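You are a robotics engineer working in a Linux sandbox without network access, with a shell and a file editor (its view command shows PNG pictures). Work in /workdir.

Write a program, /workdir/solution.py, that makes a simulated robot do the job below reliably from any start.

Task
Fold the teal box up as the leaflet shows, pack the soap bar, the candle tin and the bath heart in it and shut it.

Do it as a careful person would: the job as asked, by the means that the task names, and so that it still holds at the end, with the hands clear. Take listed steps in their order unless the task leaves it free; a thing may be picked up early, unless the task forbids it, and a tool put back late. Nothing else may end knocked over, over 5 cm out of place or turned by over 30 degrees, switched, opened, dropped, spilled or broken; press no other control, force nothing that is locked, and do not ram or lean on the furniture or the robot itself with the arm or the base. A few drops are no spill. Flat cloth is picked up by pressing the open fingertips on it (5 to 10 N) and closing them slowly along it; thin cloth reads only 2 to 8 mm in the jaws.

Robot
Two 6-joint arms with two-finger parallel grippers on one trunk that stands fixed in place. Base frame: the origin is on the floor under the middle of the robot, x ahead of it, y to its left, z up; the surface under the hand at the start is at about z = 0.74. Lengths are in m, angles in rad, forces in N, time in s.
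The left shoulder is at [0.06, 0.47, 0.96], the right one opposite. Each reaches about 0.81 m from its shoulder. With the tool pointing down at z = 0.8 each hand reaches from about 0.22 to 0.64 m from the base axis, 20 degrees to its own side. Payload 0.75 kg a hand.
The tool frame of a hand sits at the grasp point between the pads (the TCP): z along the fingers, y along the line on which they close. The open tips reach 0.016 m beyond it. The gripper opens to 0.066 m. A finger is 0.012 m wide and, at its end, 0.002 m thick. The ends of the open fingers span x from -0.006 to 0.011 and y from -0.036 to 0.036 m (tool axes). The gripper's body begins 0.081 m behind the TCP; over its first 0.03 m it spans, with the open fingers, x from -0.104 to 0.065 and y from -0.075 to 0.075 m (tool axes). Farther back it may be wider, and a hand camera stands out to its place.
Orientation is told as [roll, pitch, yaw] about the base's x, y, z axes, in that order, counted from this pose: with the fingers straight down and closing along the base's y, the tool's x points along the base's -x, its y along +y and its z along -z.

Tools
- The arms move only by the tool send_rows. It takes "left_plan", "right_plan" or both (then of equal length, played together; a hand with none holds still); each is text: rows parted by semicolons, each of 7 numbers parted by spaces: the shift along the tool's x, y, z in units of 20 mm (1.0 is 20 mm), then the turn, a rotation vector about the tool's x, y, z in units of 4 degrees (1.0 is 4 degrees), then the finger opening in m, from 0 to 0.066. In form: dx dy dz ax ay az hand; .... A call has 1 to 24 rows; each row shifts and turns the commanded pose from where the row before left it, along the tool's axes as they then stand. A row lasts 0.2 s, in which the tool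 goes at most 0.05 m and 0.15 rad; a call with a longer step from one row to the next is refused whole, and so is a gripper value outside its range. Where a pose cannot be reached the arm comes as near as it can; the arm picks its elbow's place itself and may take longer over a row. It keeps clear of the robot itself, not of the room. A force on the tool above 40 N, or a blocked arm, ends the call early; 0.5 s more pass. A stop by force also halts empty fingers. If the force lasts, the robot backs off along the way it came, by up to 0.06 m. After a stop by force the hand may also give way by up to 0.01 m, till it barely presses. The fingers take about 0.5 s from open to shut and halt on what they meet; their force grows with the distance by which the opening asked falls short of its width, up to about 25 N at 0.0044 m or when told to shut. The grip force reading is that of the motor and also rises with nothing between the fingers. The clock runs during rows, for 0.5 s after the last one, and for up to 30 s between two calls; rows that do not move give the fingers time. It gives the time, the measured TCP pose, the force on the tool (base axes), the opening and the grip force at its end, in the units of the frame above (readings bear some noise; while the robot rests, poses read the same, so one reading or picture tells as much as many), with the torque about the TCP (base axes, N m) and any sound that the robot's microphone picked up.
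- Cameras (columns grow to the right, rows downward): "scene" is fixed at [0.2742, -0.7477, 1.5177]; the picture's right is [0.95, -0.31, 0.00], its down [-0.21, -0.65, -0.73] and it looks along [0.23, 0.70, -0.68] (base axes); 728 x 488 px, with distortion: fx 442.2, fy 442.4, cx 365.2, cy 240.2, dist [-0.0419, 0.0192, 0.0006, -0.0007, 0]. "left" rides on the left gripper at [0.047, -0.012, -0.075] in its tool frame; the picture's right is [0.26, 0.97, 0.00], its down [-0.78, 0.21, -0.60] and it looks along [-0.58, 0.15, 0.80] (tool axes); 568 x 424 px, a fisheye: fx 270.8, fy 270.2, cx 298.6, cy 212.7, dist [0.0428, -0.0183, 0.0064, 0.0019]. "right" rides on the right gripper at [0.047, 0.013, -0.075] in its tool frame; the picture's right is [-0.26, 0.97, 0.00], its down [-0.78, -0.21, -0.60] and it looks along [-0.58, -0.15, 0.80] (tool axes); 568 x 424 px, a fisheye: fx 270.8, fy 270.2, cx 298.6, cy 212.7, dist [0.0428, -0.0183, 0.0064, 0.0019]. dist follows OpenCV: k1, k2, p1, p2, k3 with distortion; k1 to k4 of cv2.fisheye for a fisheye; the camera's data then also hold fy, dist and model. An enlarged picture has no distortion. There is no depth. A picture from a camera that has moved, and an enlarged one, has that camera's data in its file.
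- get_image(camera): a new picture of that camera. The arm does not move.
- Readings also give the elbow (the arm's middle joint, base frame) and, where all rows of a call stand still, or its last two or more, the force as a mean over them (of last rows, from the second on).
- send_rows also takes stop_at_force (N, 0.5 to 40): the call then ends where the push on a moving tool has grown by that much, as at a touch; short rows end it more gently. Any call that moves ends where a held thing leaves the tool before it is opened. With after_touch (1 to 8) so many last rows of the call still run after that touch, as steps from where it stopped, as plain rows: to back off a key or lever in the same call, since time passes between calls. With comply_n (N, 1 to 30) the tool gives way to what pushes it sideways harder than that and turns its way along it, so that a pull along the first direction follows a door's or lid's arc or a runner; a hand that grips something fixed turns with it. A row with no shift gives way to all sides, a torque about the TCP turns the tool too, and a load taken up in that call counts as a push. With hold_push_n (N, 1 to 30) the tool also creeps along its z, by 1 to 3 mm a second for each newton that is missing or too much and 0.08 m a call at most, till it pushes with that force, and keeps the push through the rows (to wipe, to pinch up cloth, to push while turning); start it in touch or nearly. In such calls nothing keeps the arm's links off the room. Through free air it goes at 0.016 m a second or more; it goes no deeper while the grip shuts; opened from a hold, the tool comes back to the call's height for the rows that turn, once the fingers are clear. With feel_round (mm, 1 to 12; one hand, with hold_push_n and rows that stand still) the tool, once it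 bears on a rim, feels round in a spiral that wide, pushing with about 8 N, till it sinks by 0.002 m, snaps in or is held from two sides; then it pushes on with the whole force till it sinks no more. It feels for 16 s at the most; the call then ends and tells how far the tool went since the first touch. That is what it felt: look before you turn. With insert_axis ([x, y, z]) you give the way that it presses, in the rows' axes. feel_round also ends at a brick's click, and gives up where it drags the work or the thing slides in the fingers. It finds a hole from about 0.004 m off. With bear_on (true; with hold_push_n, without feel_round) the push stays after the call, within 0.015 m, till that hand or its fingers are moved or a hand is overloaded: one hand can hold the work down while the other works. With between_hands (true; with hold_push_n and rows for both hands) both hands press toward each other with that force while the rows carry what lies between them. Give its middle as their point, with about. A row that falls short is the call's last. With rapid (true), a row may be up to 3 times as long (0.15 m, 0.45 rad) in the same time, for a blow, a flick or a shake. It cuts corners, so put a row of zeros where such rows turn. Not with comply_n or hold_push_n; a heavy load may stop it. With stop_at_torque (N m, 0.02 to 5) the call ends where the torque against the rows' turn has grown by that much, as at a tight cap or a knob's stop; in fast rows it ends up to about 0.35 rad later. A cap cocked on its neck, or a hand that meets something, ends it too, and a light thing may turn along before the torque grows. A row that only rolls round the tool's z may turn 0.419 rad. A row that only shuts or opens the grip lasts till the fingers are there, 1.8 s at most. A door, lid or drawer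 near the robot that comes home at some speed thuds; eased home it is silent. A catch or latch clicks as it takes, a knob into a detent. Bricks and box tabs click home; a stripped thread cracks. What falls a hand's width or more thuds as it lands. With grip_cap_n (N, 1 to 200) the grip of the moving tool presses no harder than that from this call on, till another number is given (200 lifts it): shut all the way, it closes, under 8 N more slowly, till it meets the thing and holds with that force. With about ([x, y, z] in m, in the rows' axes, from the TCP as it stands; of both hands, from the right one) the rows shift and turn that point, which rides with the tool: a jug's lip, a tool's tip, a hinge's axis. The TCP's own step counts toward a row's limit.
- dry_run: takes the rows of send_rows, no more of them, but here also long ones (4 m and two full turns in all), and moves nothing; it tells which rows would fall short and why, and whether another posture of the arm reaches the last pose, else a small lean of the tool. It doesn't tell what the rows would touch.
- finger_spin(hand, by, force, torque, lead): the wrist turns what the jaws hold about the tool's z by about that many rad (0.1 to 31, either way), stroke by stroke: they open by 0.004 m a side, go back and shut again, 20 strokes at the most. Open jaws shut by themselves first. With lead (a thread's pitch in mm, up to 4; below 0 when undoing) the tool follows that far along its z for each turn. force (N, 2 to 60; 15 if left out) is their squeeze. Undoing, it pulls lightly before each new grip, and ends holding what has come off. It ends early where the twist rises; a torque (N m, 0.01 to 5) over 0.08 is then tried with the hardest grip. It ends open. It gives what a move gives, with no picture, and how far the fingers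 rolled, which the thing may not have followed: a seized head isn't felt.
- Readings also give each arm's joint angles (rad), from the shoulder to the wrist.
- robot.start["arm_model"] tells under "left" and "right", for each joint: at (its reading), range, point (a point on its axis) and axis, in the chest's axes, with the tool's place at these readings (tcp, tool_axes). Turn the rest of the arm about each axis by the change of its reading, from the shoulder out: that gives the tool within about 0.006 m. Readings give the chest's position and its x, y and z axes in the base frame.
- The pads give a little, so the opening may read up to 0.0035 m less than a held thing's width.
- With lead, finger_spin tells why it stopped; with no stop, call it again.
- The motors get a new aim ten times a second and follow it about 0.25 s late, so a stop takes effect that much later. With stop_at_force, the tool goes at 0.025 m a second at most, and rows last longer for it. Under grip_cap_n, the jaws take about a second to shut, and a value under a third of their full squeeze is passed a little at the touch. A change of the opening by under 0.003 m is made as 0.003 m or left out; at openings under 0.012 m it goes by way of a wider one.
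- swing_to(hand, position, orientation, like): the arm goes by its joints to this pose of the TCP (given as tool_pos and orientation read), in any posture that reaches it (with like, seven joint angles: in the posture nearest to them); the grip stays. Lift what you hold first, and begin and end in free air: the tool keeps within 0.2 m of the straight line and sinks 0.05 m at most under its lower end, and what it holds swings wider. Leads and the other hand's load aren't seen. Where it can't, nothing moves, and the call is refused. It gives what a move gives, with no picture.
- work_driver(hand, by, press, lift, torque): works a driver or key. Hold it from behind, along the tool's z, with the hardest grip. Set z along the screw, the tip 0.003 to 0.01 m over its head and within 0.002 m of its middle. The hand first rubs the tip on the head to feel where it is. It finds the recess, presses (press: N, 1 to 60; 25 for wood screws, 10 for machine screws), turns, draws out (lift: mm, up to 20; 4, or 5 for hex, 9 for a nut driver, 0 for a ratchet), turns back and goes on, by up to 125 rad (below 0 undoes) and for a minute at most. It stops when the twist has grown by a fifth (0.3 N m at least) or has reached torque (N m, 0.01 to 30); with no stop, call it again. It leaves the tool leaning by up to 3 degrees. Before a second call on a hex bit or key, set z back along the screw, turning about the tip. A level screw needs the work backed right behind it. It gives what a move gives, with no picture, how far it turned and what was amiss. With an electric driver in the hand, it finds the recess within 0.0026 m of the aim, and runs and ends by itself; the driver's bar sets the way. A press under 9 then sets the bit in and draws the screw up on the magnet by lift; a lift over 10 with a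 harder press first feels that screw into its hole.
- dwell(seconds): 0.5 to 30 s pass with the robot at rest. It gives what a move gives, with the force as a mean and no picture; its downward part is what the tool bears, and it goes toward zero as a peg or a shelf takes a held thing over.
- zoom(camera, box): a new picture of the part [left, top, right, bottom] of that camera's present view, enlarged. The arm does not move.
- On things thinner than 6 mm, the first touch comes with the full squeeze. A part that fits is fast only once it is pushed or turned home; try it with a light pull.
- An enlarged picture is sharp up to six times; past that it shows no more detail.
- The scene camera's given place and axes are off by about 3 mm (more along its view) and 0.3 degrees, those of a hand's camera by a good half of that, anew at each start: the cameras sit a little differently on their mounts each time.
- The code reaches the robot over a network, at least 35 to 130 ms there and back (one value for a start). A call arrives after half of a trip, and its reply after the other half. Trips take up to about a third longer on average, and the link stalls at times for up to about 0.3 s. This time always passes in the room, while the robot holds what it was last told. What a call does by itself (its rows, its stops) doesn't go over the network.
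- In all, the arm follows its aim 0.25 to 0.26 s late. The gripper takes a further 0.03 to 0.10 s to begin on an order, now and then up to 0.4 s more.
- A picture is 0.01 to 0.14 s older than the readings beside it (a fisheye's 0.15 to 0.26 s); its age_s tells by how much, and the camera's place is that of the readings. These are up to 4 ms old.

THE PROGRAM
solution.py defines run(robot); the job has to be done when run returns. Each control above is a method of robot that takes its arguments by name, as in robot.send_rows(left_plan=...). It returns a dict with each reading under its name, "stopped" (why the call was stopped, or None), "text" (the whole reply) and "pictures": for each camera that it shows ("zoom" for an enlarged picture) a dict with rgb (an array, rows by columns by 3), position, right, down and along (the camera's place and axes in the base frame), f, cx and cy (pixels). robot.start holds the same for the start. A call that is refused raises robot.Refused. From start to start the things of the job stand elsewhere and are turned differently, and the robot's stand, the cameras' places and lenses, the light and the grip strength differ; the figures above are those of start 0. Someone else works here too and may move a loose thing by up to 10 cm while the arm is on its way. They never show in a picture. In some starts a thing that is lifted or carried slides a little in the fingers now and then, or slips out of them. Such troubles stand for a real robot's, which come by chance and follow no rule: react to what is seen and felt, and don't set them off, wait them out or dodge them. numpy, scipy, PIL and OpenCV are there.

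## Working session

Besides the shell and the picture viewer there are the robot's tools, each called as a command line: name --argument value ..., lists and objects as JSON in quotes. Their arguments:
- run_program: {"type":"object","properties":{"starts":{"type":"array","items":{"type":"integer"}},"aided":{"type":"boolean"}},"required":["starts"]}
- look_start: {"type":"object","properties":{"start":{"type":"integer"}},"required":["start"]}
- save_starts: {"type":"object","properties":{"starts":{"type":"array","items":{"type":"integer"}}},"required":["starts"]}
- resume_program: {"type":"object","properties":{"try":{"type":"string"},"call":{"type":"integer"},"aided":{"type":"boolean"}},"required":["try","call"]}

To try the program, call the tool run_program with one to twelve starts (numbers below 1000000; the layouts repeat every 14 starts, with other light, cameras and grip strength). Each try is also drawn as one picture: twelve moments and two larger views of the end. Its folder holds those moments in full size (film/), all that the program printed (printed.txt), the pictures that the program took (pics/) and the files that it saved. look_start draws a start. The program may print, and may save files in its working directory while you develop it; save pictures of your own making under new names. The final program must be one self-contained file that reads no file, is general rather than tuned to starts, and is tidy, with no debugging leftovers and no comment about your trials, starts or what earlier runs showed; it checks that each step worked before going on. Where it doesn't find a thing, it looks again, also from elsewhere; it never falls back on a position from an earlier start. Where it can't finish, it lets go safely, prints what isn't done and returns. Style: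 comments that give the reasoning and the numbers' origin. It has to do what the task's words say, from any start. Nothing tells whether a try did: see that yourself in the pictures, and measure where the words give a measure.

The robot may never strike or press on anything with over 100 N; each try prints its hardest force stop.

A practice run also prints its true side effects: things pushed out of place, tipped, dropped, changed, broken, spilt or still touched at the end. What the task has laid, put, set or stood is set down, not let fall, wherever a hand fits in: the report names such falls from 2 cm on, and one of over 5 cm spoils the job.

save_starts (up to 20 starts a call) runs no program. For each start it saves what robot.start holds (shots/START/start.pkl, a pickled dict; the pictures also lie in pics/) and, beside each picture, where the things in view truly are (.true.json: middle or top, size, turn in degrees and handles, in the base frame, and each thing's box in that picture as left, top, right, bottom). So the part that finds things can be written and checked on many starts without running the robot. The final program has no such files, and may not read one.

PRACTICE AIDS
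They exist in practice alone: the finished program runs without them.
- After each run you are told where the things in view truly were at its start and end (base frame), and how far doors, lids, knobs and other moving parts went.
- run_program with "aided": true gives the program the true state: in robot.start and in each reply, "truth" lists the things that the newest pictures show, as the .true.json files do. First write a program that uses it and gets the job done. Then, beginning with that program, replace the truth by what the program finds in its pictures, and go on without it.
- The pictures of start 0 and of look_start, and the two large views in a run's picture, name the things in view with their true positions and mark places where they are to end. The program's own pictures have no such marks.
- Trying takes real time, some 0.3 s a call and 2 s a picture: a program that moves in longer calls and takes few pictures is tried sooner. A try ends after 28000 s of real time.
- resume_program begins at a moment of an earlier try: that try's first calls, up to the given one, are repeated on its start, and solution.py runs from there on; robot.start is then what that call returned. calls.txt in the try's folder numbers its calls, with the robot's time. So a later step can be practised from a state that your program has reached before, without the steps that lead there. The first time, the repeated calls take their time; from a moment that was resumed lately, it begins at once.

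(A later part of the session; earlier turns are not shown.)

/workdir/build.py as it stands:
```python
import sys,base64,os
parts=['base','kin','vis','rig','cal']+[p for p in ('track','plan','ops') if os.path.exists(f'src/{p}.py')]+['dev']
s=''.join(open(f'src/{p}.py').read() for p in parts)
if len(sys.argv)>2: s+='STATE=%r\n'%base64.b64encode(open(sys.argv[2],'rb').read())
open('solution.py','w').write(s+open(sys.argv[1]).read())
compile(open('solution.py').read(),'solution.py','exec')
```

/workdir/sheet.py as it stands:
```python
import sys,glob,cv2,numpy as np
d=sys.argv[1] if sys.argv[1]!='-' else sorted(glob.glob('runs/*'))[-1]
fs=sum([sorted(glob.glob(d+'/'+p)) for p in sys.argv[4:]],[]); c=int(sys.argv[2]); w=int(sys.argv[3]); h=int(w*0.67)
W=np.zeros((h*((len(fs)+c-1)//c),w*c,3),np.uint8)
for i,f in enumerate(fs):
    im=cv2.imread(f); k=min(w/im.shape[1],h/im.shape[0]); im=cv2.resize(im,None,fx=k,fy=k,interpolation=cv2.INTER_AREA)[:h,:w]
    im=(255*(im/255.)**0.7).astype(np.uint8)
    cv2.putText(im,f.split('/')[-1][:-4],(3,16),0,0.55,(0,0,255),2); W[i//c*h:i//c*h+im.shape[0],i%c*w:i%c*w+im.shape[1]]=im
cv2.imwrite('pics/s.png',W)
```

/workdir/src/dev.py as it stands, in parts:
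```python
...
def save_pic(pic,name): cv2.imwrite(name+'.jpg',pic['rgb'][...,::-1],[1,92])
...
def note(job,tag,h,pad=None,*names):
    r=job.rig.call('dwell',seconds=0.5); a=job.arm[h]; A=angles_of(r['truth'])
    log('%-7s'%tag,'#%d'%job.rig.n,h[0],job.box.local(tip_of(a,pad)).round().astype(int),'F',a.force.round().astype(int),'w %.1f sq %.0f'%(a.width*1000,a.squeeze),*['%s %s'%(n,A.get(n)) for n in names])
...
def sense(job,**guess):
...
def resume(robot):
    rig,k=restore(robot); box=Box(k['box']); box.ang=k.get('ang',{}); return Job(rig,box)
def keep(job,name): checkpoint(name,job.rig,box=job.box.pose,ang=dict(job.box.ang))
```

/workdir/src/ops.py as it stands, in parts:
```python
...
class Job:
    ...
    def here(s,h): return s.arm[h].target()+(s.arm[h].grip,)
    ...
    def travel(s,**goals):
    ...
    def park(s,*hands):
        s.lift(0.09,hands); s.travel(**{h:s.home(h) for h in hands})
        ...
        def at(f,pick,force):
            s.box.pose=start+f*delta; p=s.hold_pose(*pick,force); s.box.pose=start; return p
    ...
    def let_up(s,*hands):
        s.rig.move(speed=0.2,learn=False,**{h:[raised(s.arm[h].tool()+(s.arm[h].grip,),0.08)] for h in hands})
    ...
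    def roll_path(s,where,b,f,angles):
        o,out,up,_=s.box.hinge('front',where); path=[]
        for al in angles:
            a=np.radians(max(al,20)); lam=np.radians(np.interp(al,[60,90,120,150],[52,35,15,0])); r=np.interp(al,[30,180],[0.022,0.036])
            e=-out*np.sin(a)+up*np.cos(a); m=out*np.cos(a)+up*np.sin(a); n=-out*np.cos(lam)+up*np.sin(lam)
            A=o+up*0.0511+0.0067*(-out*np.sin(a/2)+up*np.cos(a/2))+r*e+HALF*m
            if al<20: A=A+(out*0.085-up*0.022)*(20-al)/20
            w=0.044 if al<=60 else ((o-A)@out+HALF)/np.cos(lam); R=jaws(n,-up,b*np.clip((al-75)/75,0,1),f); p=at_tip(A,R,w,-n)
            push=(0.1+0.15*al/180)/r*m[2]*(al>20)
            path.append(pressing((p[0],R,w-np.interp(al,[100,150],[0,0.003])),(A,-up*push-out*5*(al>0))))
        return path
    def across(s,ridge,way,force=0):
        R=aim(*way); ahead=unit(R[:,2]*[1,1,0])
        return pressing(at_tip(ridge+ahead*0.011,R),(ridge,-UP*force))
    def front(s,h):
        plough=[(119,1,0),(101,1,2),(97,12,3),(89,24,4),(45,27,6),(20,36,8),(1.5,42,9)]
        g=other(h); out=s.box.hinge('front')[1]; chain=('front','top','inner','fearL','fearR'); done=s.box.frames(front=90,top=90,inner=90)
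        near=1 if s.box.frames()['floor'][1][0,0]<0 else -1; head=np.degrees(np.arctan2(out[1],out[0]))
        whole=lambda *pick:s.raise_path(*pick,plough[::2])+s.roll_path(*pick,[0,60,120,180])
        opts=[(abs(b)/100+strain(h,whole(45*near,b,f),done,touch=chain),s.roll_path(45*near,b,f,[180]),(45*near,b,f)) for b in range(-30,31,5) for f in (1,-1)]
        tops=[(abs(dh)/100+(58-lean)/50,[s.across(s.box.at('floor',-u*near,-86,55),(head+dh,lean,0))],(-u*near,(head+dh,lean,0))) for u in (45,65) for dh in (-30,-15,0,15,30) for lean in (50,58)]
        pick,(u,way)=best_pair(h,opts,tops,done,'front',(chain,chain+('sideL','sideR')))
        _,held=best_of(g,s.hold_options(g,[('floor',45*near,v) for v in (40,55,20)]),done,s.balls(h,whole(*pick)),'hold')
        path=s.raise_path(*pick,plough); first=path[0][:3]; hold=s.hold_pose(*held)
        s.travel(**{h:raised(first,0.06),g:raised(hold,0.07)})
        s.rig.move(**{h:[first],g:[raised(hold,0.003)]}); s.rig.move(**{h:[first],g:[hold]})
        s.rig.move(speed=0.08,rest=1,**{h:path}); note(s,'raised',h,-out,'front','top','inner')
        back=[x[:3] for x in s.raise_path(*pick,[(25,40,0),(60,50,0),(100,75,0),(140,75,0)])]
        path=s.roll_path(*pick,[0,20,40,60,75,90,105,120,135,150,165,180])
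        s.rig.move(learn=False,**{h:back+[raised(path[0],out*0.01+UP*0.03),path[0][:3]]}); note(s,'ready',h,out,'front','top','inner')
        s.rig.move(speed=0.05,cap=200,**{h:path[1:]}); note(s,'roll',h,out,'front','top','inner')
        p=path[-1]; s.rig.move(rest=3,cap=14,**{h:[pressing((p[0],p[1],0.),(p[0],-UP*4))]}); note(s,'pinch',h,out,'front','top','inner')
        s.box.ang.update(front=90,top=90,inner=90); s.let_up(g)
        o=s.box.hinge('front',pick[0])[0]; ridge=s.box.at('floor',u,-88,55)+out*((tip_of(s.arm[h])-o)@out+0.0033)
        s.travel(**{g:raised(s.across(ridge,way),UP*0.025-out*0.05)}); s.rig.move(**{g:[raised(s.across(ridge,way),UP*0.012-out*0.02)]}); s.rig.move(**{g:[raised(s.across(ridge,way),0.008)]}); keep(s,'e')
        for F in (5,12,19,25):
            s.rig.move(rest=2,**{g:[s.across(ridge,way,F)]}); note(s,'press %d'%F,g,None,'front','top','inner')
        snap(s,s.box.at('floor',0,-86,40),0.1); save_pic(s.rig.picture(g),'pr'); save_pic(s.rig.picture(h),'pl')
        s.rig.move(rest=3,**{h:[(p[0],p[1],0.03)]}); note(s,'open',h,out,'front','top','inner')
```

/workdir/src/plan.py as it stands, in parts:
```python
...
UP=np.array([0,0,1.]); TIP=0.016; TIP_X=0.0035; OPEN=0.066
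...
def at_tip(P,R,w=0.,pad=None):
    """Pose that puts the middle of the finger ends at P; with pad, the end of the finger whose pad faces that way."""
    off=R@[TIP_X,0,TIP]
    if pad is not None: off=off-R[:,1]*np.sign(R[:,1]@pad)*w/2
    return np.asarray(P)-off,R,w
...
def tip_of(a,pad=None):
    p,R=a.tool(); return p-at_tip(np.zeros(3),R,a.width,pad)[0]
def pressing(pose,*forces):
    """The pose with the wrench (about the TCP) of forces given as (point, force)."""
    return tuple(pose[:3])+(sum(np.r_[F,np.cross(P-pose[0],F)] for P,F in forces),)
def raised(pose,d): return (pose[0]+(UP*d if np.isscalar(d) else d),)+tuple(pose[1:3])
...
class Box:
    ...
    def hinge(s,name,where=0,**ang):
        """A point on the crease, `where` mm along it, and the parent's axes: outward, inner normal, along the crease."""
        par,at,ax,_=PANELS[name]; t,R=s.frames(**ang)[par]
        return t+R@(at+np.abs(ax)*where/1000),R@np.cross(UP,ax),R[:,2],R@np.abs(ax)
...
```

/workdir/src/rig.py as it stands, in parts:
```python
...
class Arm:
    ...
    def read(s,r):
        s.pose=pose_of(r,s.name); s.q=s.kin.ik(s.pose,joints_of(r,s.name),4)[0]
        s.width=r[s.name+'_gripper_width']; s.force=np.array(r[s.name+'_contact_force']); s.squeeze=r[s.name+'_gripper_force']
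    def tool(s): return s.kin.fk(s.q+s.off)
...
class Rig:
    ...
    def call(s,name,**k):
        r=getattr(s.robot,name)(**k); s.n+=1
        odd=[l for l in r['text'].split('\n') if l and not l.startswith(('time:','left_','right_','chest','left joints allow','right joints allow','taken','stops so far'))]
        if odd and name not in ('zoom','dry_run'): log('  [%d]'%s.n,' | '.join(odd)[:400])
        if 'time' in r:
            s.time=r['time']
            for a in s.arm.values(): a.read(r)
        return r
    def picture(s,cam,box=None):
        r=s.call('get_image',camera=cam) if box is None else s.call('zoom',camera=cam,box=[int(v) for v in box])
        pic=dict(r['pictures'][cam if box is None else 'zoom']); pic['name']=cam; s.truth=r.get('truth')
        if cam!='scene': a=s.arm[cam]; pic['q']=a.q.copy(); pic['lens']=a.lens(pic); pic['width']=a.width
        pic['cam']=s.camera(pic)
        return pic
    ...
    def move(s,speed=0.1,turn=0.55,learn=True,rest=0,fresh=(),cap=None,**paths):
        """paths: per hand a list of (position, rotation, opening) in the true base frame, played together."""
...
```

```bash
cd /workdir && cat > exp/f8.py <<'E'
def run(robot):
    s=resume(robot); B=s.box; h,g='left','right'; out=B.hinge('front')[1]; p=s.here(h); q=s.here(g); N=('front','top','inner')
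    z=s.arm[h].tool()[0][2]; hi=(np.r_[p[0][:2],z]-out*0.008,p[1],0.028); p=raised(p,-0.004)
    s.rig.move(rest=3,cap=200,learn=False,**{h:[hi]}); note(s,'wide',h,out,*N)
    s.rig.move(rest=1,**{h:[pressing((p[0]-out*0.008,p[1],0.026),(p[0],-UP*5))]}); note(s,'low',h,out,*N)
    s.rig.move(rest=4,**{h:[(p[0],p[1],0.)]}); note(s,'pinch',h,out,*N)
    for F in (12,24):
        s.rig.move(rest=2,**{h:[pressing((p[0],p[1],0.),(p[0],-UP*F))]}); note(s,'down %d'%F,h,out,*N)
    s.rig.move(rest=2,cap=12,**{h:[pressing((p[0],p[1],0.),(p[0],-UP*4))]})
    q=raised(q,-0.008)
    for F in (8,16,25):
        s.rig.move(rest=2,**{g:[pressing(q,(at_tip(q[0],-q[1])[0],-UP*F))]}); note(s,'press %d'%F,g,None,*N)
    s.rig.move(rest=3,**{h:[(p[0],p[1],0.03)]}); note(s,'open',h,out,*N)
    s.rig.move(rest=2,**{g:[raised(q,0.015)]}); note(s,'free',h,out,*N)
    save_pic(s.rig.picture(g),'pr'); save_pic(s.rig.picture(h),'pl')
E
python3 build.py exp/f8.py runs/034_start4/cp_e.pkl && python3 fake.py
```

```text
fake ok: 20 s, least wrist bend {'left': 35, 'right': 34}
```

resume_program --try "034_start4" --call 286 --aided true

```text
start 4: the program ran to its end; ended at 548 s after 23 calls; force stops 0; side effects: none; picture: runs/036_start4/film.png
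truly, at the start (base frame, m): teal box middle [0.368, -0.004, 0.741], turned 178.0 degrees; soap bar middle [0.3, 0.245, 0.752], turned 112.0 degrees; teal box inside top [0.368, -0.006, 0.743], turned 178.0 degrees; candle tin middle [0.528, -0.404, 0.753], turned 135.0 degrees; bath heart middle [0.546, 0.358, 0.751], turned 119.0 degrees; teal box back wall middle [0.364, -0.121, 0.741], turned to -0.0 degrees (shut 90.0, open 0.0); teal box right back ear middle [0.252, -0.117, 0.741], turned to 0.0 degrees (shut 90.0, open 0.0); teal box right side middle [0.256, 0.0, 0.741], turned to 0.0 degrees (shut 90.0, open 0.0); teal box left back ear middle [0.476, -0.124, 0.741], turned to 0.0 degrees (shut 90.0, open 0.0); teal box lid middle [0.361, -0.233, 0.741], turned to 0.0 degrees (shut 90.0, open 0.0); teal box left side middle [0.48, -0.008, 0.741], turned to 0.0 degrees (shut 90.0, open 0.0); teal box right lid wing middle [0.259, -0.233, 0.741], turned to 0.0 degrees (shut 90.0, open 0.0); teal box inner wall middle [0.374, 0.171, 0.741], turned to 0.0 degrees (shut 90.0, open 0.0); teal box wall top middle [0.373, 0.142, 0.741], turned to -0.0 degrees (shut 90.0, open 0.0); teal box right front ear middle [0.26, 0.117, 0.741], turned to -0.0 degrees (shut 90.0, open 0.0); teal box front wall middle [0.372, 0.113, 0.741], turned to -0.0 degrees (shut 90.0, open 0.0)
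truly, at the end (base frame, m): teal box middle [0.376, 0.008, 0.742], turned 177.0 degrees; soap bar middle [0.296, 0.259, 0.752], turned 102.0 degrees; teal box inside top [0.376, 0.006, 0.743], turned 177.0 degrees; candle tin middle [0.528, -0.404, 0.753], turned 135.0 degrees; bath heart middle [0.546, 0.358, 0.751], turned 119.0 degrees; teal box right front ear middle [0.323, 0.099, 0.766], turned to 89.6 degrees (shut 90.0, open 0.0); teal box front wall middle [0.38, 0.1, 0.767], turned to 89.5 degrees (shut 90.0, open 0.0); teal box inner wall middle [0.38, 0.093, 0.769], turned to 99.3 degrees (shut 90.0, open 0.0); teal box left front ear middle [0.438, 0.094, 0.768], turned to 89.6 degrees (shut 90.0, open 0.0); teal box wall top middle [0.38, 0.096, 0.793], turned to 79.8 degrees (shut 90.0, open 0.0); teal box right side middle [0.29, 0.012, 0.767], turned to 91.5 degrees (shut 90.0, open 0.0); teal box left side middle [0.463, 0.004, 0.767], turned to 88.8 degrees (shut 90.0, open 0.0); teal box right back ear middle [0.314, -0.075, 0.766], turned to 94.3 degrees (shut 90.0, open 0.0); teal box left back ear middle [0.43, -0.081, 0.768], turned to 92.7 degrees (shut 90.0, open 0.0); teal box back wall middle [0.37, -0.109, 0.741], turned to -0.0 degrees (shut 90.0, open 0.0); leaflet middle [0.695, -0.024, 0.873], turned -83.0 degrees
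truly, parts that move: teal box back wall turns from 90 (shut) to 0 (open) degrees: -0 at the start, -0 to 1 on the way, -0 at the end; teal box right back ear turns from 90 (shut) to 0 (open) degrees: 0 at the start, 0 to 94.6 on the way, 94.3 at the end; teal box right side turns from 90 (shut) to 0 (open) degrees: 0 at the start, 0 to 91.5 on the way, 91.5 at the end; teal box left back ear turns from 90 (shut) to 0 (open) degrees: 0 at the start, 0 to 93 on the way, 92.7 at the end; teal box lid turns from 90 (shut) to 0 (open) degrees: 0 at the start, 0 to 0 on the way, 0 at the end; teal box left side turns from 90 (shut) to 0 (open) degrees: 0 at the start, 0 to 89.1 on the way, 88.8 at the end; teal box right lid wing turns from 90 (shut) to 0 (open) degrees: 0 at the start, 0 to 0 on the way, 0 at the end; teal box inner wall turns from 90 (shut) to 0 (open) degrees: 0 at the start, 0 to 106.5 on the way, 99.3 at the end
```

```bash
cd /workdir && ./L 200 | grep -v plan; python3 sheet.py - 2 568 'p*.jpg'
```

```text
wide    #288 l [ 44 -69  28] F [ 0  1 -2] w 28.4 sq 2 front 87.7 top 81.4 inner 69.1
low     #290 l [ 44 -69  12] F [-1  2  4] w 25.7 sq 1 front 88.6 top 87.9 inner 72.6
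pinch   #292 l [ 42 -86  14] F [ 1 -3 -2] w 8.4 sq 27 front 89.8 top 73.7 inner 106.5
down 12 #294 l [ 43 -87  12] F [-1  6 14] w 8.4 sq 26 front 90.0 top 74.3 inner 106.0
down 24 #296 l [ 43 -87  12] F [-2  5 26] w 8.4 sq 27 front 90.1 top 75.3 inner 105.0
  [297] heard: click, click
press 8 #299 r [-63 -97  58] F [-4 -2 10] w 0.0 sq 26 front 90.3 top 79.7 inner 100.7
press 16 #301 r [-63 -98  57] F [ 3  3 14] w 0.0 sq 26 front 90.3 top 79.7 inner 100.7
press 25 #303 r [-63 -98  57] F [ 2  3 24] w 0.0 sq 25 front 90.4 top 79.7 inner 100.7
open    #305 l [ 43 -72  10] F [-2  3  1] w 29.7 sq 0 front 90.5 top 79.7 inner 99.3
free    #307 l [ 42 -72  10] F [-1  3  2] w 29.7 sq 0 front 89.5 top 79.8 inner 99.3
```

```bash
cd /workdir && python3 - <<'E'
s=open('src/rig.py').read()
s=s.replace("        if 'time' in r:\n","        s.clicks=getattr(s,'clicks',0)+sum(l.count('click') for l in odd if l.startswith('heard'))\n        if 'time' in r:\n")
open('src/rig.py','w').write(s)
s=open('src/ops.py').read()
s=s.replace("r=np.interp(al,[30,180],[0.022,0.036])","r=np.interp(al,*RADIUS)")
s=s.replace("push=(0.1+0.15*al/180)/r*m[2]*(al>20)","push=np.interp(al,*PUSH)")
a=s.index("        s.rig.move(speed=0.05,cap=200,**{h:path[1:]})")
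s=s[:a]+'''        N=('front','top','inner'); heard=s.rig.clicks; s.rig.call('dwell',seconds=0.5)
        for part in (path[1:4],path[4:6],path[6:8],path[8:10]):
            s.rig.move(speed=0.05,cap=200,**{h:part}); note(s,'roll',h,out,*N)
        p=path[-1]; down=lambda w,F,d=0:pressing((p[0]-out*d-UP*0.003,p[1],w),(p[0],-UP*F))
        s.rig.move(rest=1,**{h:[down(0.026,5,0.008)]}); note(s,'low',h,out,*N)
        for _ in range(2):
            s.rig.move(rest=4,cap=200,**{h:[down(0.,2)]}); note(s,'pinch',h,out,*N)
            s.rig.move(rest=3,**{h:[down(0.,20)]}); note(s,'drag',h,out,*N)
            s.rig.move(rest=3,cap=8,**{h:[down(0.,10)]}); note(s,'ease',h,out,*N)
            if s.rig.clicks>heard: break
        s.box.ang.update(front=90,top=80,inner=100)
        if s.rig.clicks==heard:
            s.rig.move(**{h:[down(0.,4)]}); s.let_up(g)
            o=s.box.hinge('front',pick[0])[0]; ridge=s.box.at('floor',u,-88,55)+out*((tip_of(s.arm[h])-o)@out+0.0033)
            s.travel(**{g:raised(s.across(ridge,way),UP*0.025-out*0.05)}); s.rig.move(**{g:[raised(s.across(ridge,way),UP*0.012-out*0.02)]}); s.rig.move(**{g:[raised(s.across(ridge,way),0.008)]})
            for F in (8,16,25):
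                s.rig.move(rest=2,**{g:[s.across(ridge,way,F)]}); note(s,'press %d'%F,g,None,*N)
                if s.rig.clicks>heard: break
        s.rig.move(rest=3,cap=200,**{h:[(p[0],p[1],0.04)]}); note(s,'open',h,out,*N)
        s.let_up(h); s.let_up(g)
'''
open('src/ops.py','w').write(s)
E
cat > exp/f5.py <<'E'
RADIUS=([30,180],[0.022,0.036]); PUSH=([20,60,90,120,150,180],[0,6,13,13,8,6])
def run(robot):
    s=resume(robot); sense(s); s.front('left'); sense(s); s.park('left','right'); keep(s,'f')
E
python3 build.py exp/f5.py runs/030_start4/cp_d.pkl && python3 fake.py
```

```text
fake ok: 70 s, least wrist bend {'left': 19, 'right': 34}
```

resume_program --try "030_start4" --call 266 --aided true

```text
start 4: the program ran to its end; ended at 555 s after 47 calls; force stops 0; side effects: none; picture: runs/037_start4/film.png
truly, at the start (base frame, m): teal box middle [0.368, -0.004, 0.741], turned 178.0 degrees; soap bar middle [0.3, 0.245, 0.752], turned 112.0 degrees; teal box inside top [0.368, -0.006, 0.743], turned 178.0 degrees; candle tin middle [0.528, -0.404, 0.753], turned 135.0 degrees; bath heart middle [0.546, 0.358, 0.751], turned 119.0 degrees; teal box back wall middle [0.364, -0.121, 0.741], turned to -0.0 degrees (shut 90.0, open 0.0); teal box right back ear middle [0.252, -0.117, 0.741], turned to 0.0 degrees (shut 90.0, open 0.0); teal box right side middle [0.256, 0.0, 0.741], turned to 0.0 degrees (shut 90.0, open 0.0); teal box left back ear middle [0.476, -0.124, 0.741], turned to 0.0 degrees (shut 90.0, open 0.0); teal box lid middle [0.361, -0.233, 0.741], turned to 0.0 degrees (shut 90.0, open 0.0); teal box left side middle [0.48, -0.008, 0.741], turned to 0.0 degrees (shut 90.0, open 0.0); teal box right lid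 wing middle [0.259, -0.233, 0.741], turned to 0.0 degrees (shut 90.0, open 0.0); teal box inner wall middle [0.374, 0.171, 0.741], turned to 0.0 degrees (shut 90.0, open 0.0); teal box wall top middle [0.373, 0.142, 0.741], turned to -0.0 degrees (shut 90.0, open 0.0); teal box right front ear middle [0.26, 0.117, 0.741], turned to -0.0 degrees (shut 90.0, open 0.0); teal box front wall middle [0.372, 0.113, 0.741], turned to -0.0 degrees (shut 90.0, open 0.0)
truly, at the end (base frame, m): teal box middle [0.378, 0.013, 0.742], turned 178.0 degrees; soap bar middle [0.295, 0.259, 0.752], turned 101.0 degrees; teal box inside top [0.378, 0.011, 0.743], turned 178.0 degrees; candle tin middle [0.528, -0.404, 0.753], turned 135.0 degrees; bath heart middle [0.546, 0.358, 0.751], turned 119.0 degrees; teal box lid flap middle [0.365, -0.301, 0.763], turned to 93.7 degrees (shut 90.0, open 0.0); teal box lid middle [0.369, -0.216, 0.741], turned to 0.0 degrees (shut 90.0, open 0.0); teal box right lid wing middle [0.267, -0.215, 0.742], turned to 0.2 degrees (shut 90.0, open 0.0); teal box left lid wing middle [0.449, -0.223, 0.761], turned to 94.0 degrees (shut 90.0, open 0.0); teal box wall top middle [0.382, 0.102, 0.793], turned to 80.2 degrees (shut 90.0, open 0.0); teal box right front ear middle [0.326, 0.104, 0.766], turned to 89.6 degrees (shut 90.0, open 0.0); teal box front wall middle [0.382, 0.105, 0.767], turned to 89.5 degrees (shut 90.0, open 0.0); teal box inner wall middle [0.382, 0.098, 0.769], turned to 98.8 degrees (shut 90.0, open 0.0); teal box back wall middle [0.373, -0.104, 0.741], turned to -0.0 degrees (shut 90.0, open 0.0); teal box right back ear middle [0.317, -0.07, 0.766], turned to 94.6 degrees (shut 90.0, open 0.0); teal box left front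 ear middle [0.439, 0.099, 0.767], turned to 89.6 degrees (shut 90.0, open 0.0)
truly, parts that move: teal box back wall turns from 90 (shut) to 0 (open) degrees: -0 at the start, -0 to -0 on the way, -0 at the end; teal box right back ear turns from 90 (shut) to 0 (open) degrees: 0 at the start, 0 to 94.6 on the way, 94.6 at the end; teal box right side turns from 90 (shut) to 0 (open) degrees: 0 at the start, 0 to 91.8 on the way, 91.5 at the end; teal box left back ear turns from 90 (shut) to 0 (open) degrees: 0 at the start, 0 to 93 on the way, 93 at the end; teal box lid turns from 90 (shut) to 0 (open) degrees: 0 at the start, 0 to 0 on the way, 0 at the end; teal box left side turns from 90 (shut) to 0 (open) degrees: 0 at the start, 0 to 90.3 on the way, 90.3 at the end; teal box right lid wing turns from 90 (shut) to 0 (open) degrees: 0 at the start, 0 to 0.2 on the way, 0.2 at the end; teal box inner wall turns from 90 (shut) to 0 (open) degrees: 0 at the start, 0 to 110.1 on the way, 98.8 at the end
```

```bash
cd /workdir && ./L 200 | grep -v plan | tail -n +4
```

```text
roll    #278 l [ 49 -65  70] F [-2  4  6] w 44.6 sq 2 front 90.7 top 24.6 inner 41.6
roll    #280 l [ 49 -61  51] F [0 2 3] w 41.8 sq 1 front 90.7 top 57.1 inner 47.4
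roll    #282 l [ 51 -59  33] F [-1  3  4] w 34.3 sq 1 front 90.5 top 84.4 inner 47.9
roll    #284 l [ 50 -69  23] F [-4  9  8] w 23.0 sq 5 front 90.5 top 97.9 inner 57.8
low     #286 l [ 48 -66  13] F [-1  0  6] w 26.7 sq 2 front 90.5 top 97.7 inner 59.2
pinch   #288 l [ 48 -84  14] F [-3  1  4] w 8.4 sq 26 front 90.0 top 70.1 inner 110.0
drag    #290 l [ 48 -84  14] F [-2 -2 17] w 8.4 sq 26 front 90.0 top 70.5 inner 109.6
ease    #292 l [ 48 -84  13] F [-2 -1  6] w 8.9 sq 9 front 89.7 top 78.9 inner 101.5
pinch   #294 l [ 48 -84  13] F [-1 -2 -6] w 8.1 sq 33 front 89.7 top 78.9 inner 101.5
drag    #296 l [ 47 -85  13] F [ 1 -3 12] w 8.1 sq 33 front 89.7 top 78.9 inner 101.5
ease    #298 l [ 47 -84  12] F [ 0 -3  6] w 8.9 sq 8 front 89.7 top 80.1 inner 100.3
  [299] heard: click, click
press 8 #307 r [ -65 -104   57] F [-2 -1  9] w 0.0 sq 25 front 89.7 top 80.2 inner 100.2
open    #309 l [ 44 -74  14] F [ 0 -1 -2] w 40.0 sq 0 front 89.6 top 80.2 inner 98.9
sense [375.7  12.4] 177.5 fearR 90 sideL 90 fearL 90
checkpoint f call 313
```

```bash
cd /workdir && ls && wc -l src/*.py && cat build.py && cat src/base.py src/kin.py
```

```text
L
an1.py
an2.py
an3.py
an4.py
build.py
cal.pkl
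exp
fake.py
fing.py
flatfit.py
hinges.py
lay.py
lay2.py
lib.py
ortho.py
pics
runs
sheet.py
shots
solution.py
src
start0
t1.py
   17 src/base.py
   58 src/cal.py
   70 src/dev.py
   44 src/kin.py
  179 src/ops.py
  104 src/plan.py
  110 src/rig.py
   72 src/vis.py
  654 total
import sys,base64,os
parts=['base','kin','vis','rig','cal']+[p for p in ('track','plan','ops') if os.path.exists(f'src/{p}.py')]+['dev']
s=''.join(open(f'src/{p}.py').read() for p in parts)
if len(sys.argv)>2: s+='STATE=%r\n'%base64.b64encode(open(sys.argv[2],'rb').read())
open('solution.py','w').write(s+open(sys.argv[1]).read())
compile(open('solution.py').read(),'solution.py','exec')
import numpy as np, pickle, cv2
from scipy.spatial.transform import Rotation as Rot
R0=np.diag([-1.,1.,-1.])
def rpy2R(o): return Rot.from_euler('xyz',o).as_matrix()@R0
def R2rpy(R): return Rot.from_matrix(R@R0).as_euler('xyz')
def expv(v): return Rot.from_rotvec(np.asarray(v,float)).as_matrix()
def logv(R): return Rot.from_matrix(R).as_rotvec()
def unit(v): v=np.asarray(v,float); return v/np.linalg.norm(v)
def pose_of(r,h): return np.array(r[h+'_tool_pos'],float), rpy2R(r[h+'_orientation'])
def rows_between(a,b,n,w):
    (p,R),(q,S)=a,b
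    rv=logv(R.T@S)/n; out=[]
    for i in range(n):
        Ri=R@expv(rv*i)
        out.append(np.r_[Ri.T@(q-p)/n/0.02, np.degrees(rv)/4, w])
    return out
def fmt(rows): return '; '.join(' '.join('%.5f'%x for x in r) for r in rows)
class Kin:
    """Kinematics of one arm from robot.start['arm_model'] (the dummy third joint is left out)."""
    USED=[0,1,3,4,5,6]
    def __init__(s,start,h):
        m=start['arm_model'][h]; A=np.array(start['chest axes']).T; c=np.array(start['chest position'])
        s.q0=np.array(m['at'])[s.USED]; s.range=np.array(m['range'])[s.USED]
        s.pt=np.array(m['point'])[s.USED]@A.T+c
        ax=np.array(m['axis'])[s.USED]@A.T; s.ax=ax/np.linalg.norm(ax,axis=1)[:,None]
        s.p0=A@np.array(m['tcp'])+c
        U,_,V=np.linalg.svd(A@np.array(m['tool_axes']).T); s.R0=U@V
        s.K=[np.array([[0,-a[2],a[1]],[a[2],0,-a[0]],[-a[1],a[0],0]]) for a in s.ax]
        s.K2=[k@k for k in s.K]
    def chain(s,q):
        R=np.eye(3); t=np.zeros(3); P=[]; A=[]
        for i in range(6):
            P.append(R@s.pt[i]+t); A.append(R@s.ax[i])
            d=q[i]-s.q0[i]; E=np.eye(3)+np.sin(d)*s.K[i]+(1-np.cos(d))*s.K2[i]
            t=t+R@(s.pt[i]-E@s.pt[i]); R=R@E
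        return R@s.p0+t,R@s.R0,np.array(P),np.array(A)
    def fk(s,q): return s.chain(q)[:2]
    def jac(s,q):
        p,R,P,A=s.chain(q)
        return p,R,np.vstack([np.cross(A,p-P).T,A.T])
    def ik(s,pose,q,it=30):
        q=np.array(q,float)
        for _ in range(it):
            p,R,J=s.jac(q); e=np.r_[pose[0]-p,0.2*logv(pose[1]@R.T)]; J[3:]*=0.2
            if np.linalg.norm(e)<2e-5: break
            d=np.linalg.solve(J.T@J+1e-5*np.eye(6),J.T@e)
            q=np.clip(q+d*min(1,0.4/np.abs(d).max()),s.range[:,0],s.range[:,1])
        return q,np.linalg.norm(e)
def joints_of(r,h): return np.array(r[h+'_joint angles'])[Kin.USED]
UPPER,FORE,WRIST,KINK=0.3058,0.300,0.200,0.1958
def posture(h,P,R):
    """Closed-form joint angles (elbow up, wrist bent down) for rows of tool poses; also elbow, wrist and stretch."""
    s=1. if h=='left' else -1.
    S=np.array([0.06,0.47*s,0.96]); W=P-WRIST*R[:,:,2]; d=W-S
    D=np.linalg.norm(d,axis=1); Dc=np.clip(D,0.1,UPPER+FORE-1e-5)
    head=np.arctan2(d[:,1],d[:,0]); phi=np.arctan2(np.hypot(d[:,0],d[:,1]),d[:,2])
    a1=phi-np.arccos((UPPER**2+Dc**2-FORE**2)/(2*UPPER*Dc)); a2=phi+np.arccos((FORE**2+Dc**2-UPPER**2)/(2*FORE*Dc))
    M=np.einsum('nji,njk->nik',Rot.from_euler('ZY',np.c_[head,a2]).as_matrix(),R)
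    q=np.c_[-s*head,a1-KINK,a2-a1+KINK,-s*np.arctan2(M[:,1,2],M[:,0,2]),np.arccos(np.clip(M[:,2,2],-1,1)),-s*np.arctan2(M[:,2,1],-M[:,2,0])]
    E=S+UPPER*np.c_[np.sin(a1)*np.cos(head),np.sin(a1)*np.sin(head),np.cos(a1)]
    return q,E,W,D
```

```bash
cd /workdir && cat src/vis.py src/rig.py
```

```text
def cam_of(pic): return np.array(pic['position'],float), np.array([pic['right'],pic['down'],pic['along']],float).T
def to_pixels(pic,X):
    """Points in the camera's axes -> pixels."""
    z=X[:,2]; d=pic.get('dist'); model=pic.get('model')
    if model=='fisheye':
        r=np.hypot(X[:,0],X[:,1])+1e-12; t=np.arctan2(r,z); t2=np.minimum(t,1.6)**2
        k=t*(1+t2*(d[0]+t2*(d[1]+t2*(d[2]+t2*d[3]))))/r; x,y=X[:,0]*k,X[:,1]*k
    else:
        z=np.maximum(z,1e-3); x,y=X[:,0]/z,X[:,1]/z
        if model=='radial':
            r2=np.minimum(x*x+y*y,2.); k=1+r2*(d[0]+r2*(d[1]+r2*d[4]))
            x,y=x*k+2*d[2]*x*y+d[3]*(r2+2*x*x),y*k+d[2]*(r2+2*y*y)+2*d[3]*x*y
    return np.c_[x*pic['f']+pic['cx'],y*pic.get('fy',pic['f'])+pic['cy']]
def project(pic,P,cam=None):
    c,R=cam or cam_of(pic)
    return to_pixels(pic,(np.atleast_2d(P)-c)@R)
def to_rays(pic,px):
    px=np.atleast_2d(np.asarray(px,float))
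    K=np.array([[pic['f'],0,pic['cx']],[0,pic.get('fy',pic['f']),pic['cy']],[0,0,1]])
    if pic.get('model')=='fisheye':
        m=(px-K[:2,2])/np.diag(K)[:2]; r=np.linalg.norm(m,axis=1)+1e-12; t=r.copy(); d=pic['dist']
        for _ in range(8): t=r/(1+t**2*(d[0]+t**2*(d[1]+t**2*(d[2]+t**2*d[3]))))
        return np.c_[m*(np.sin(t)/r)[:,None],np.cos(t)]
    m=cv2.undistortPoints(px[:,None],K,np.array(pic.get('dist',np.zeros(5)),float))[:,0]
    X=np.c_[m,np.ones(len(m))]
    return X/np.linalg.norm(X,axis=1)[:,None]
def on_plane(pic,px,z,cam=None):
    c,R=cam or cam_of(pic); d=to_rays(pic,px)@R.T
    return c+d*((z-c[2])/d[:,2])[:,None]

TABLE=0.74; HALF=0.0015
def _mirror(p): return [(-u,v) for u,v in p[::-1]]
def _sym(p): return p+_mirror(p)
PANELS={'floor':(None,None,None,_sym([(86.5,-91.5),(86.5,91.5)]))}
def _add(name,parent,at,out,poly): PANELS[name]=(parent,np.r_[at,0]/1000,np.cross(np.r_[out,0],[0,0,1.]),poly)
_add('front','floor',(0,-91.5),(0,-1),_sym([(87.5,-142.6),(87.5,-91.5)]))
_add('top','front',(0,-142.6),(0,-1),_sym([(83.5,-149.3),(83.5,-142.6)]))
_add('inner','top',(0,-149.3),(0,-1),_sym([(29.5,-197.3),(32,-200.3),(62,-200.3),(64.8,-197.3),(80.2,-197.3),(83.3,-149.3)]))
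_add('back','floor',(0,91.5),(0,1),_sym([(86.3,91.5),(86.3,142.6)]))
_add('lid','back',(0,142.6),(0,1),_sym([(81.9,142.6),(81.9,315.6)]))
_add('flap','lid',(0,315.6),(0,1),_sym([(76.5,315.6),(64.8,357.6)]))
for _s,_n in ((1,'R'),(-1,'L')):
    _m=(lambda p:p) if _s>0 else _mirror
    _add('side'+_n,'floor',(86.5*_s,0),(_s,0),_m([(86.5,-88.3),(136.8,-88.3),(136.8,88.3),(86.5,88.3)]))
    _add('fear'+_n,'side'+_n,(112*_s,-88.3),(0,-1),_m([(89.7,-146.8),(124.9,-146.8),(134.8,-127.3),(134.8,-88.3),(89.7,-88.3)]))
    _add('bear'+_n,'side'+_n,(112*_s,88.3),(0,1),_m([(89.7,88.3),(134.8,88.3),(134.8,126),(124.9,146),(89.7,146)]))
    _add('wing'+_n,'lid',(81.9*_s,229),(_s,0),_m([(81.9,148.3),(90.3,150.6),(98.8,156.3),(107.3,165.7),(115.8,179),(124.2,195.4),(124.2,291.2),(81.9,308)]))
POLY={n:np.c_[np.array(p[3],float)/1000,np.zeros(len(p[3]))] for n,p in PANELS.items()}
def box_frames(x,y,yaw,ang,z=TABLE+HALF):
    F={'floor':(np.array([x,y,z]),expv([0,0,yaw]))}
    for n,(par,at,ax,_) in PANELS.items():
        if par:
            t,R=F[par]; E=expv(ax*ang.get(n,0.)); F[n]=(t+R@(at-E@at),R@E)
    return F
def outline_samples(step=0.005):
    S=[]
    for n,P in POLY.items():
        for a,b in zip(P,np.roll(P,-1,0)):
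            L=np.linalg.norm(b-a)
            if L<0.008: continue
            k=max(1,int(L/step)); t=(b-a)/L
            for f in (np.arange(k)+0.5)/k: S.append((n,a+(b-a)*f,np.array([t[1],-t[0],0])))
    return np.array([s[0] for s in S]),np.array([s[1] for s in S]),np.array([s[2] for s in S])
def sample(img,px):
    sh=px.shape[:-1]; p=px.reshape(-1,1,2).astype(np.float32)
    n=len(p); w=int(np.ceil(n/1000)); q=np.zeros((w*1000,1,2),np.float32); q[:n]=p
    o=cv2.remap(img,q.reshape(w,1000,2),None,cv2.INTER_LINEAR,borderValue=np.nan)
    return o.reshape((w*1000,)+img.shape[2:])[:n].reshape(sh+img.shape[2:])
def colour_maps(pic):
    f=cv2.GaussianBlur(pic['rgb'].astype(np.float32),(0,0),0.7)
    diff=0.5*(f[...,1]+f[...,2])-f[...,0]; lum=f.mean(-1)
    return diff,lum
import re
STRICT=True
HANDS=('left','right')
FRICTION=np.radians([0.30,0.55,0.50,0.20,0.15,0.30])
STIFF=np.array([78.,240,245,42,75,20])
def blend(a,b,f): return a[0]+f*(b[0]-a[0]),a[1]@expv(f*logv(a[1].T@b[1]))
class Arm:
    def __init__(s,start,h):
        s.name=h; s.kin=Kin(start,h); s.off=np.zeros(6); s.mount=np.zeros(6)
        s.cmd=pose_of(start,h); s.q=s.kin.q0.copy(); s.qc=s.q.copy(); s.bias=np.zeros(6); s.dir=np.zeros(6)
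        s.grip=0.066; s.load=np.zeros(6); s.read(start); s.aim=s.q.copy()
    def read(s,r):
        s.pose=pose_of(r,s.name); s.q=s.kin.ik(s.pose,joints_of(r,s.name),4)[0]
        s.width=r[s.name+'_gripper_width']; s.force=np.array(r[s.name+'_contact_force']); s.squeeze=r[s.name+'_gripper_force']
    def tool(s): return s.kin.fk(s.q+s.off)
    def target(s): return s.kin.fk(s.aim+s.off)
    def lens(s,pic):
        """The camera's nominal place on the tool."""
        c,C=cam_of(pic); p,R=s.pose
        return R.T@(c-p),R.T@C
def hand_camera(tool,lens,mount):
    p,R=tool; return p+R@(lens[0]+mount[:3]),R@expv(mount[3:])@lens[1]
class Rig:
    def __init__(s,robot):
        s.robot=robot; s.arm={h:Arm(robot.start,h) for h in HANDS}; s.scene=np.zeros(6); s.n=0; s.time=0
    def call(s,name,**k):
        r=getattr(s.robot,name)(**k); s.n+=1
        odd=[l for l in r['text'].split('\n') if l and not l.startswith(('time:','left_','right_','chest','left joints allow','right joints allow','taken','stops so far'))]
        if odd and name not in ('zoom','dry_run'): log('  [%d]'%s.n,' | '.join(odd)[:400])
        s.clicks=getattr(s,'clicks',0)+sum(l.count('click') for l in odd if l.startswith('heard'))
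        if 'time' in r:
            s.time=r['time']
            for a in s.arm.values(): a.read(r)
        return r
    def picture(s,cam,box=None):
        r=s.call('get_image',camera=cam) if box is None else s.call('zoom',camera=cam,box=[int(v) for v in box])
        pic=dict(r['pictures'][cam if box is None else 'zoom']); pic['name']=cam; s.truth=r.get('truth')
        if cam!='scene': a=s.arm[cam]; pic['q']=a.q.copy(); pic['lens']=a.lens(pic); pic['width']=a.width
        pic['cam']=s.camera(pic)
        return pic
    def camera(s,pic):
        if pic['name']=='scene':
            c,C=cam_of(pic); return c+s.scene[:3],expv(s.scene[3:])@C
        a=s.arm[pic['name']]; return hand_camera(a.kin.fk(pic['q']+a.off),pic['lens'],a.mount)
    def move(s,speed=0.1,turn=0.55,learn=True,rest=0,fresh=(),cap=None,**paths):
        """paths: per hand a list of (position, rotation, opening) in the true base frame, played together."""
        for h,a in s.arm.items():
            if h not in paths and a.load.any(): paths[h]=[a.target()+(a.grip,a.load)]
        legs=max(len(p) for p in paths.values())
        way={}
        for h,p in paths.items():
            a=s.arm[h]
            if h in fresh: a.aim=a.q.copy()
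            w=[a.target()+(a.grip,a.load)]
            for x in list(p)+[p[-1]]*(legs-len(p)): w.append((np.asarray(x[0],float),x[1],x[2] if len(x)>2 and x[2] is not None else w[-1][2],x[3] if len(x)>3 else np.zeros(6)))
            way[h]=w
        steps={h:[] for h in way}
        for i in range(legs):
            n=max(int(np.ceil(max(np.linalg.norm(w[i+1][0]-w[i][0])/(speed*0.2),np.linalg.norm(logv(w[i][1].T@w[i+1][1]))/(turn*0.2),np.linalg.norm(w[i+1][3][:3]-w[i][3][:3])/6,1e-6))) for w in way.values())
            for h,w in way.items():
                steps[h]+=[blend(w[i],w[i+1],(k+1)/n)+tuple(w[i][j]+(w[i+1][j]-w[i][j])*(k+1)/n for j in (2,3)) for k in range(n)]
        rows={}; track={}
        for h,st in steps.items():
            a=s.arm[h]; q=a.aim; cmd=a.cmd; d=a.dir.copy(); at=(a.aim if a.load.any() else a.q).copy(); out=[]
            for p,R,w,load in st+[st[-1]]*rest:
                qt,e=a.kin.ik((p,R),q+a.off); q=qt-a.off
                if e>0.004: raise RuntimeError('%s hand cannot reach %s (%.3f)'%(h,np.round(p,3),e))
                moving=np.abs(q-at)>0.0006
                d=np.where(moving,np.sign(q-at),d); at=np.where(moving,q,at)
                qc=q+a.bias+FRICTION*d+a.kin.jac(qt)[2].T@load/STIFF; new=a.kin.fk(qc)
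                out.append((new,w,q,qc,d,load))
            track[h]=out
        todo=[{h:t[i] for h,t in track.items()} for i in range(len(next(iter(track.values()))))]
        while todo:
            # a change of direction makes the command jump across the dead band; split rows that grow too long
            seq=[]; last={h:s.arm[h].cmd for h in track}
            for row in todo:
                n=max(int(np.ceil(max(np.linalg.norm(x[0][0]-last[h][0])/0.048,np.linalg.norm(logv(last[h][1].T@x[0][1]))/0.145,1e-6))) for h,x in row.items())
                seq+=[{h:(blend(last[h],x[0],(k+1)/n),)+x[1:] for h,x in row.items()} for k in range(n)]
                last={h:x[0] for h,x in row.items()}
            size=int(np.ceil(len(seq)/np.ceil(len(seq)/24))); part,todo=seq[:size],seq[size:]; plans={}; q0={h:s.arm[h].q.copy() for h in track}
            for h in track:
                a=s.arm[h]; rows=[]
                for x in part:
                    rows+=rows_between(a.cmd,x[h][0],1,float(np.clip(x[h][1],0,0.066))); a.cmd,a.grip,a.aim,a.qc,a.dir,a.load=x[h]
                plans[h+'_plan']=fmt(rows)
            r=s.call('send_rows',**plans,**({'grip_cap_n':cap} if cap else {}))
            if r['stopped'] and 'left the tool' in r['stopped']:
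                log('   forces',[a.force for a in s.arm.values()])
                for a in s.arm.values(): a.cmd=a.pose
                todo=part[min(int(re.search(r'row (\d+)',r['stopped']).group(1)),len(part)-1):]+todo
            elif r['stopped'] or 'out of reach' in r['text']:
                if STRICT: raise SystemExit('stopped at call %d: %s'%(s.n,r['stopped']))
                for h in track:
                    a=s.arm[h]; a.cmd=a.pose; a.aim=a.q.copy(); a.qc=a.q.copy(); a.dir=np.zeros(6); a.load=np.zeros(6)
                return r
        for h in track:
            a=s.arm[h]
            if not a.load.any() and (learn is True or (learn and h in learn)):
                moved=np.abs(a.q-q0[h])>0.002
                a.bias=np.clip(a.bias+np.where(moved,0.6,0.4)*(a.aim-a.q),-0.03,0.03)
        return r
    def settle(s,tol=0.001,tries=4,**goals):
        for _ in range(tries):
            off={h:g for h,g in goals.items() if np.linalg.norm(s.arm[h].tool()[0]-g[0])>tol}
            if not off: break
            s.move(**{h:[g] for h,g in off.items()})
def aim(head,lean,roll=0.):
    """Tool rotation: fingers lean by `lean` from straight down towards the compass heading `head` (degrees)."""
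    return expv([0,0,np.radians(head)])@expv([0,-np.radians(lean),0])@R0@expv([0,0,np.radians(roll)])
```

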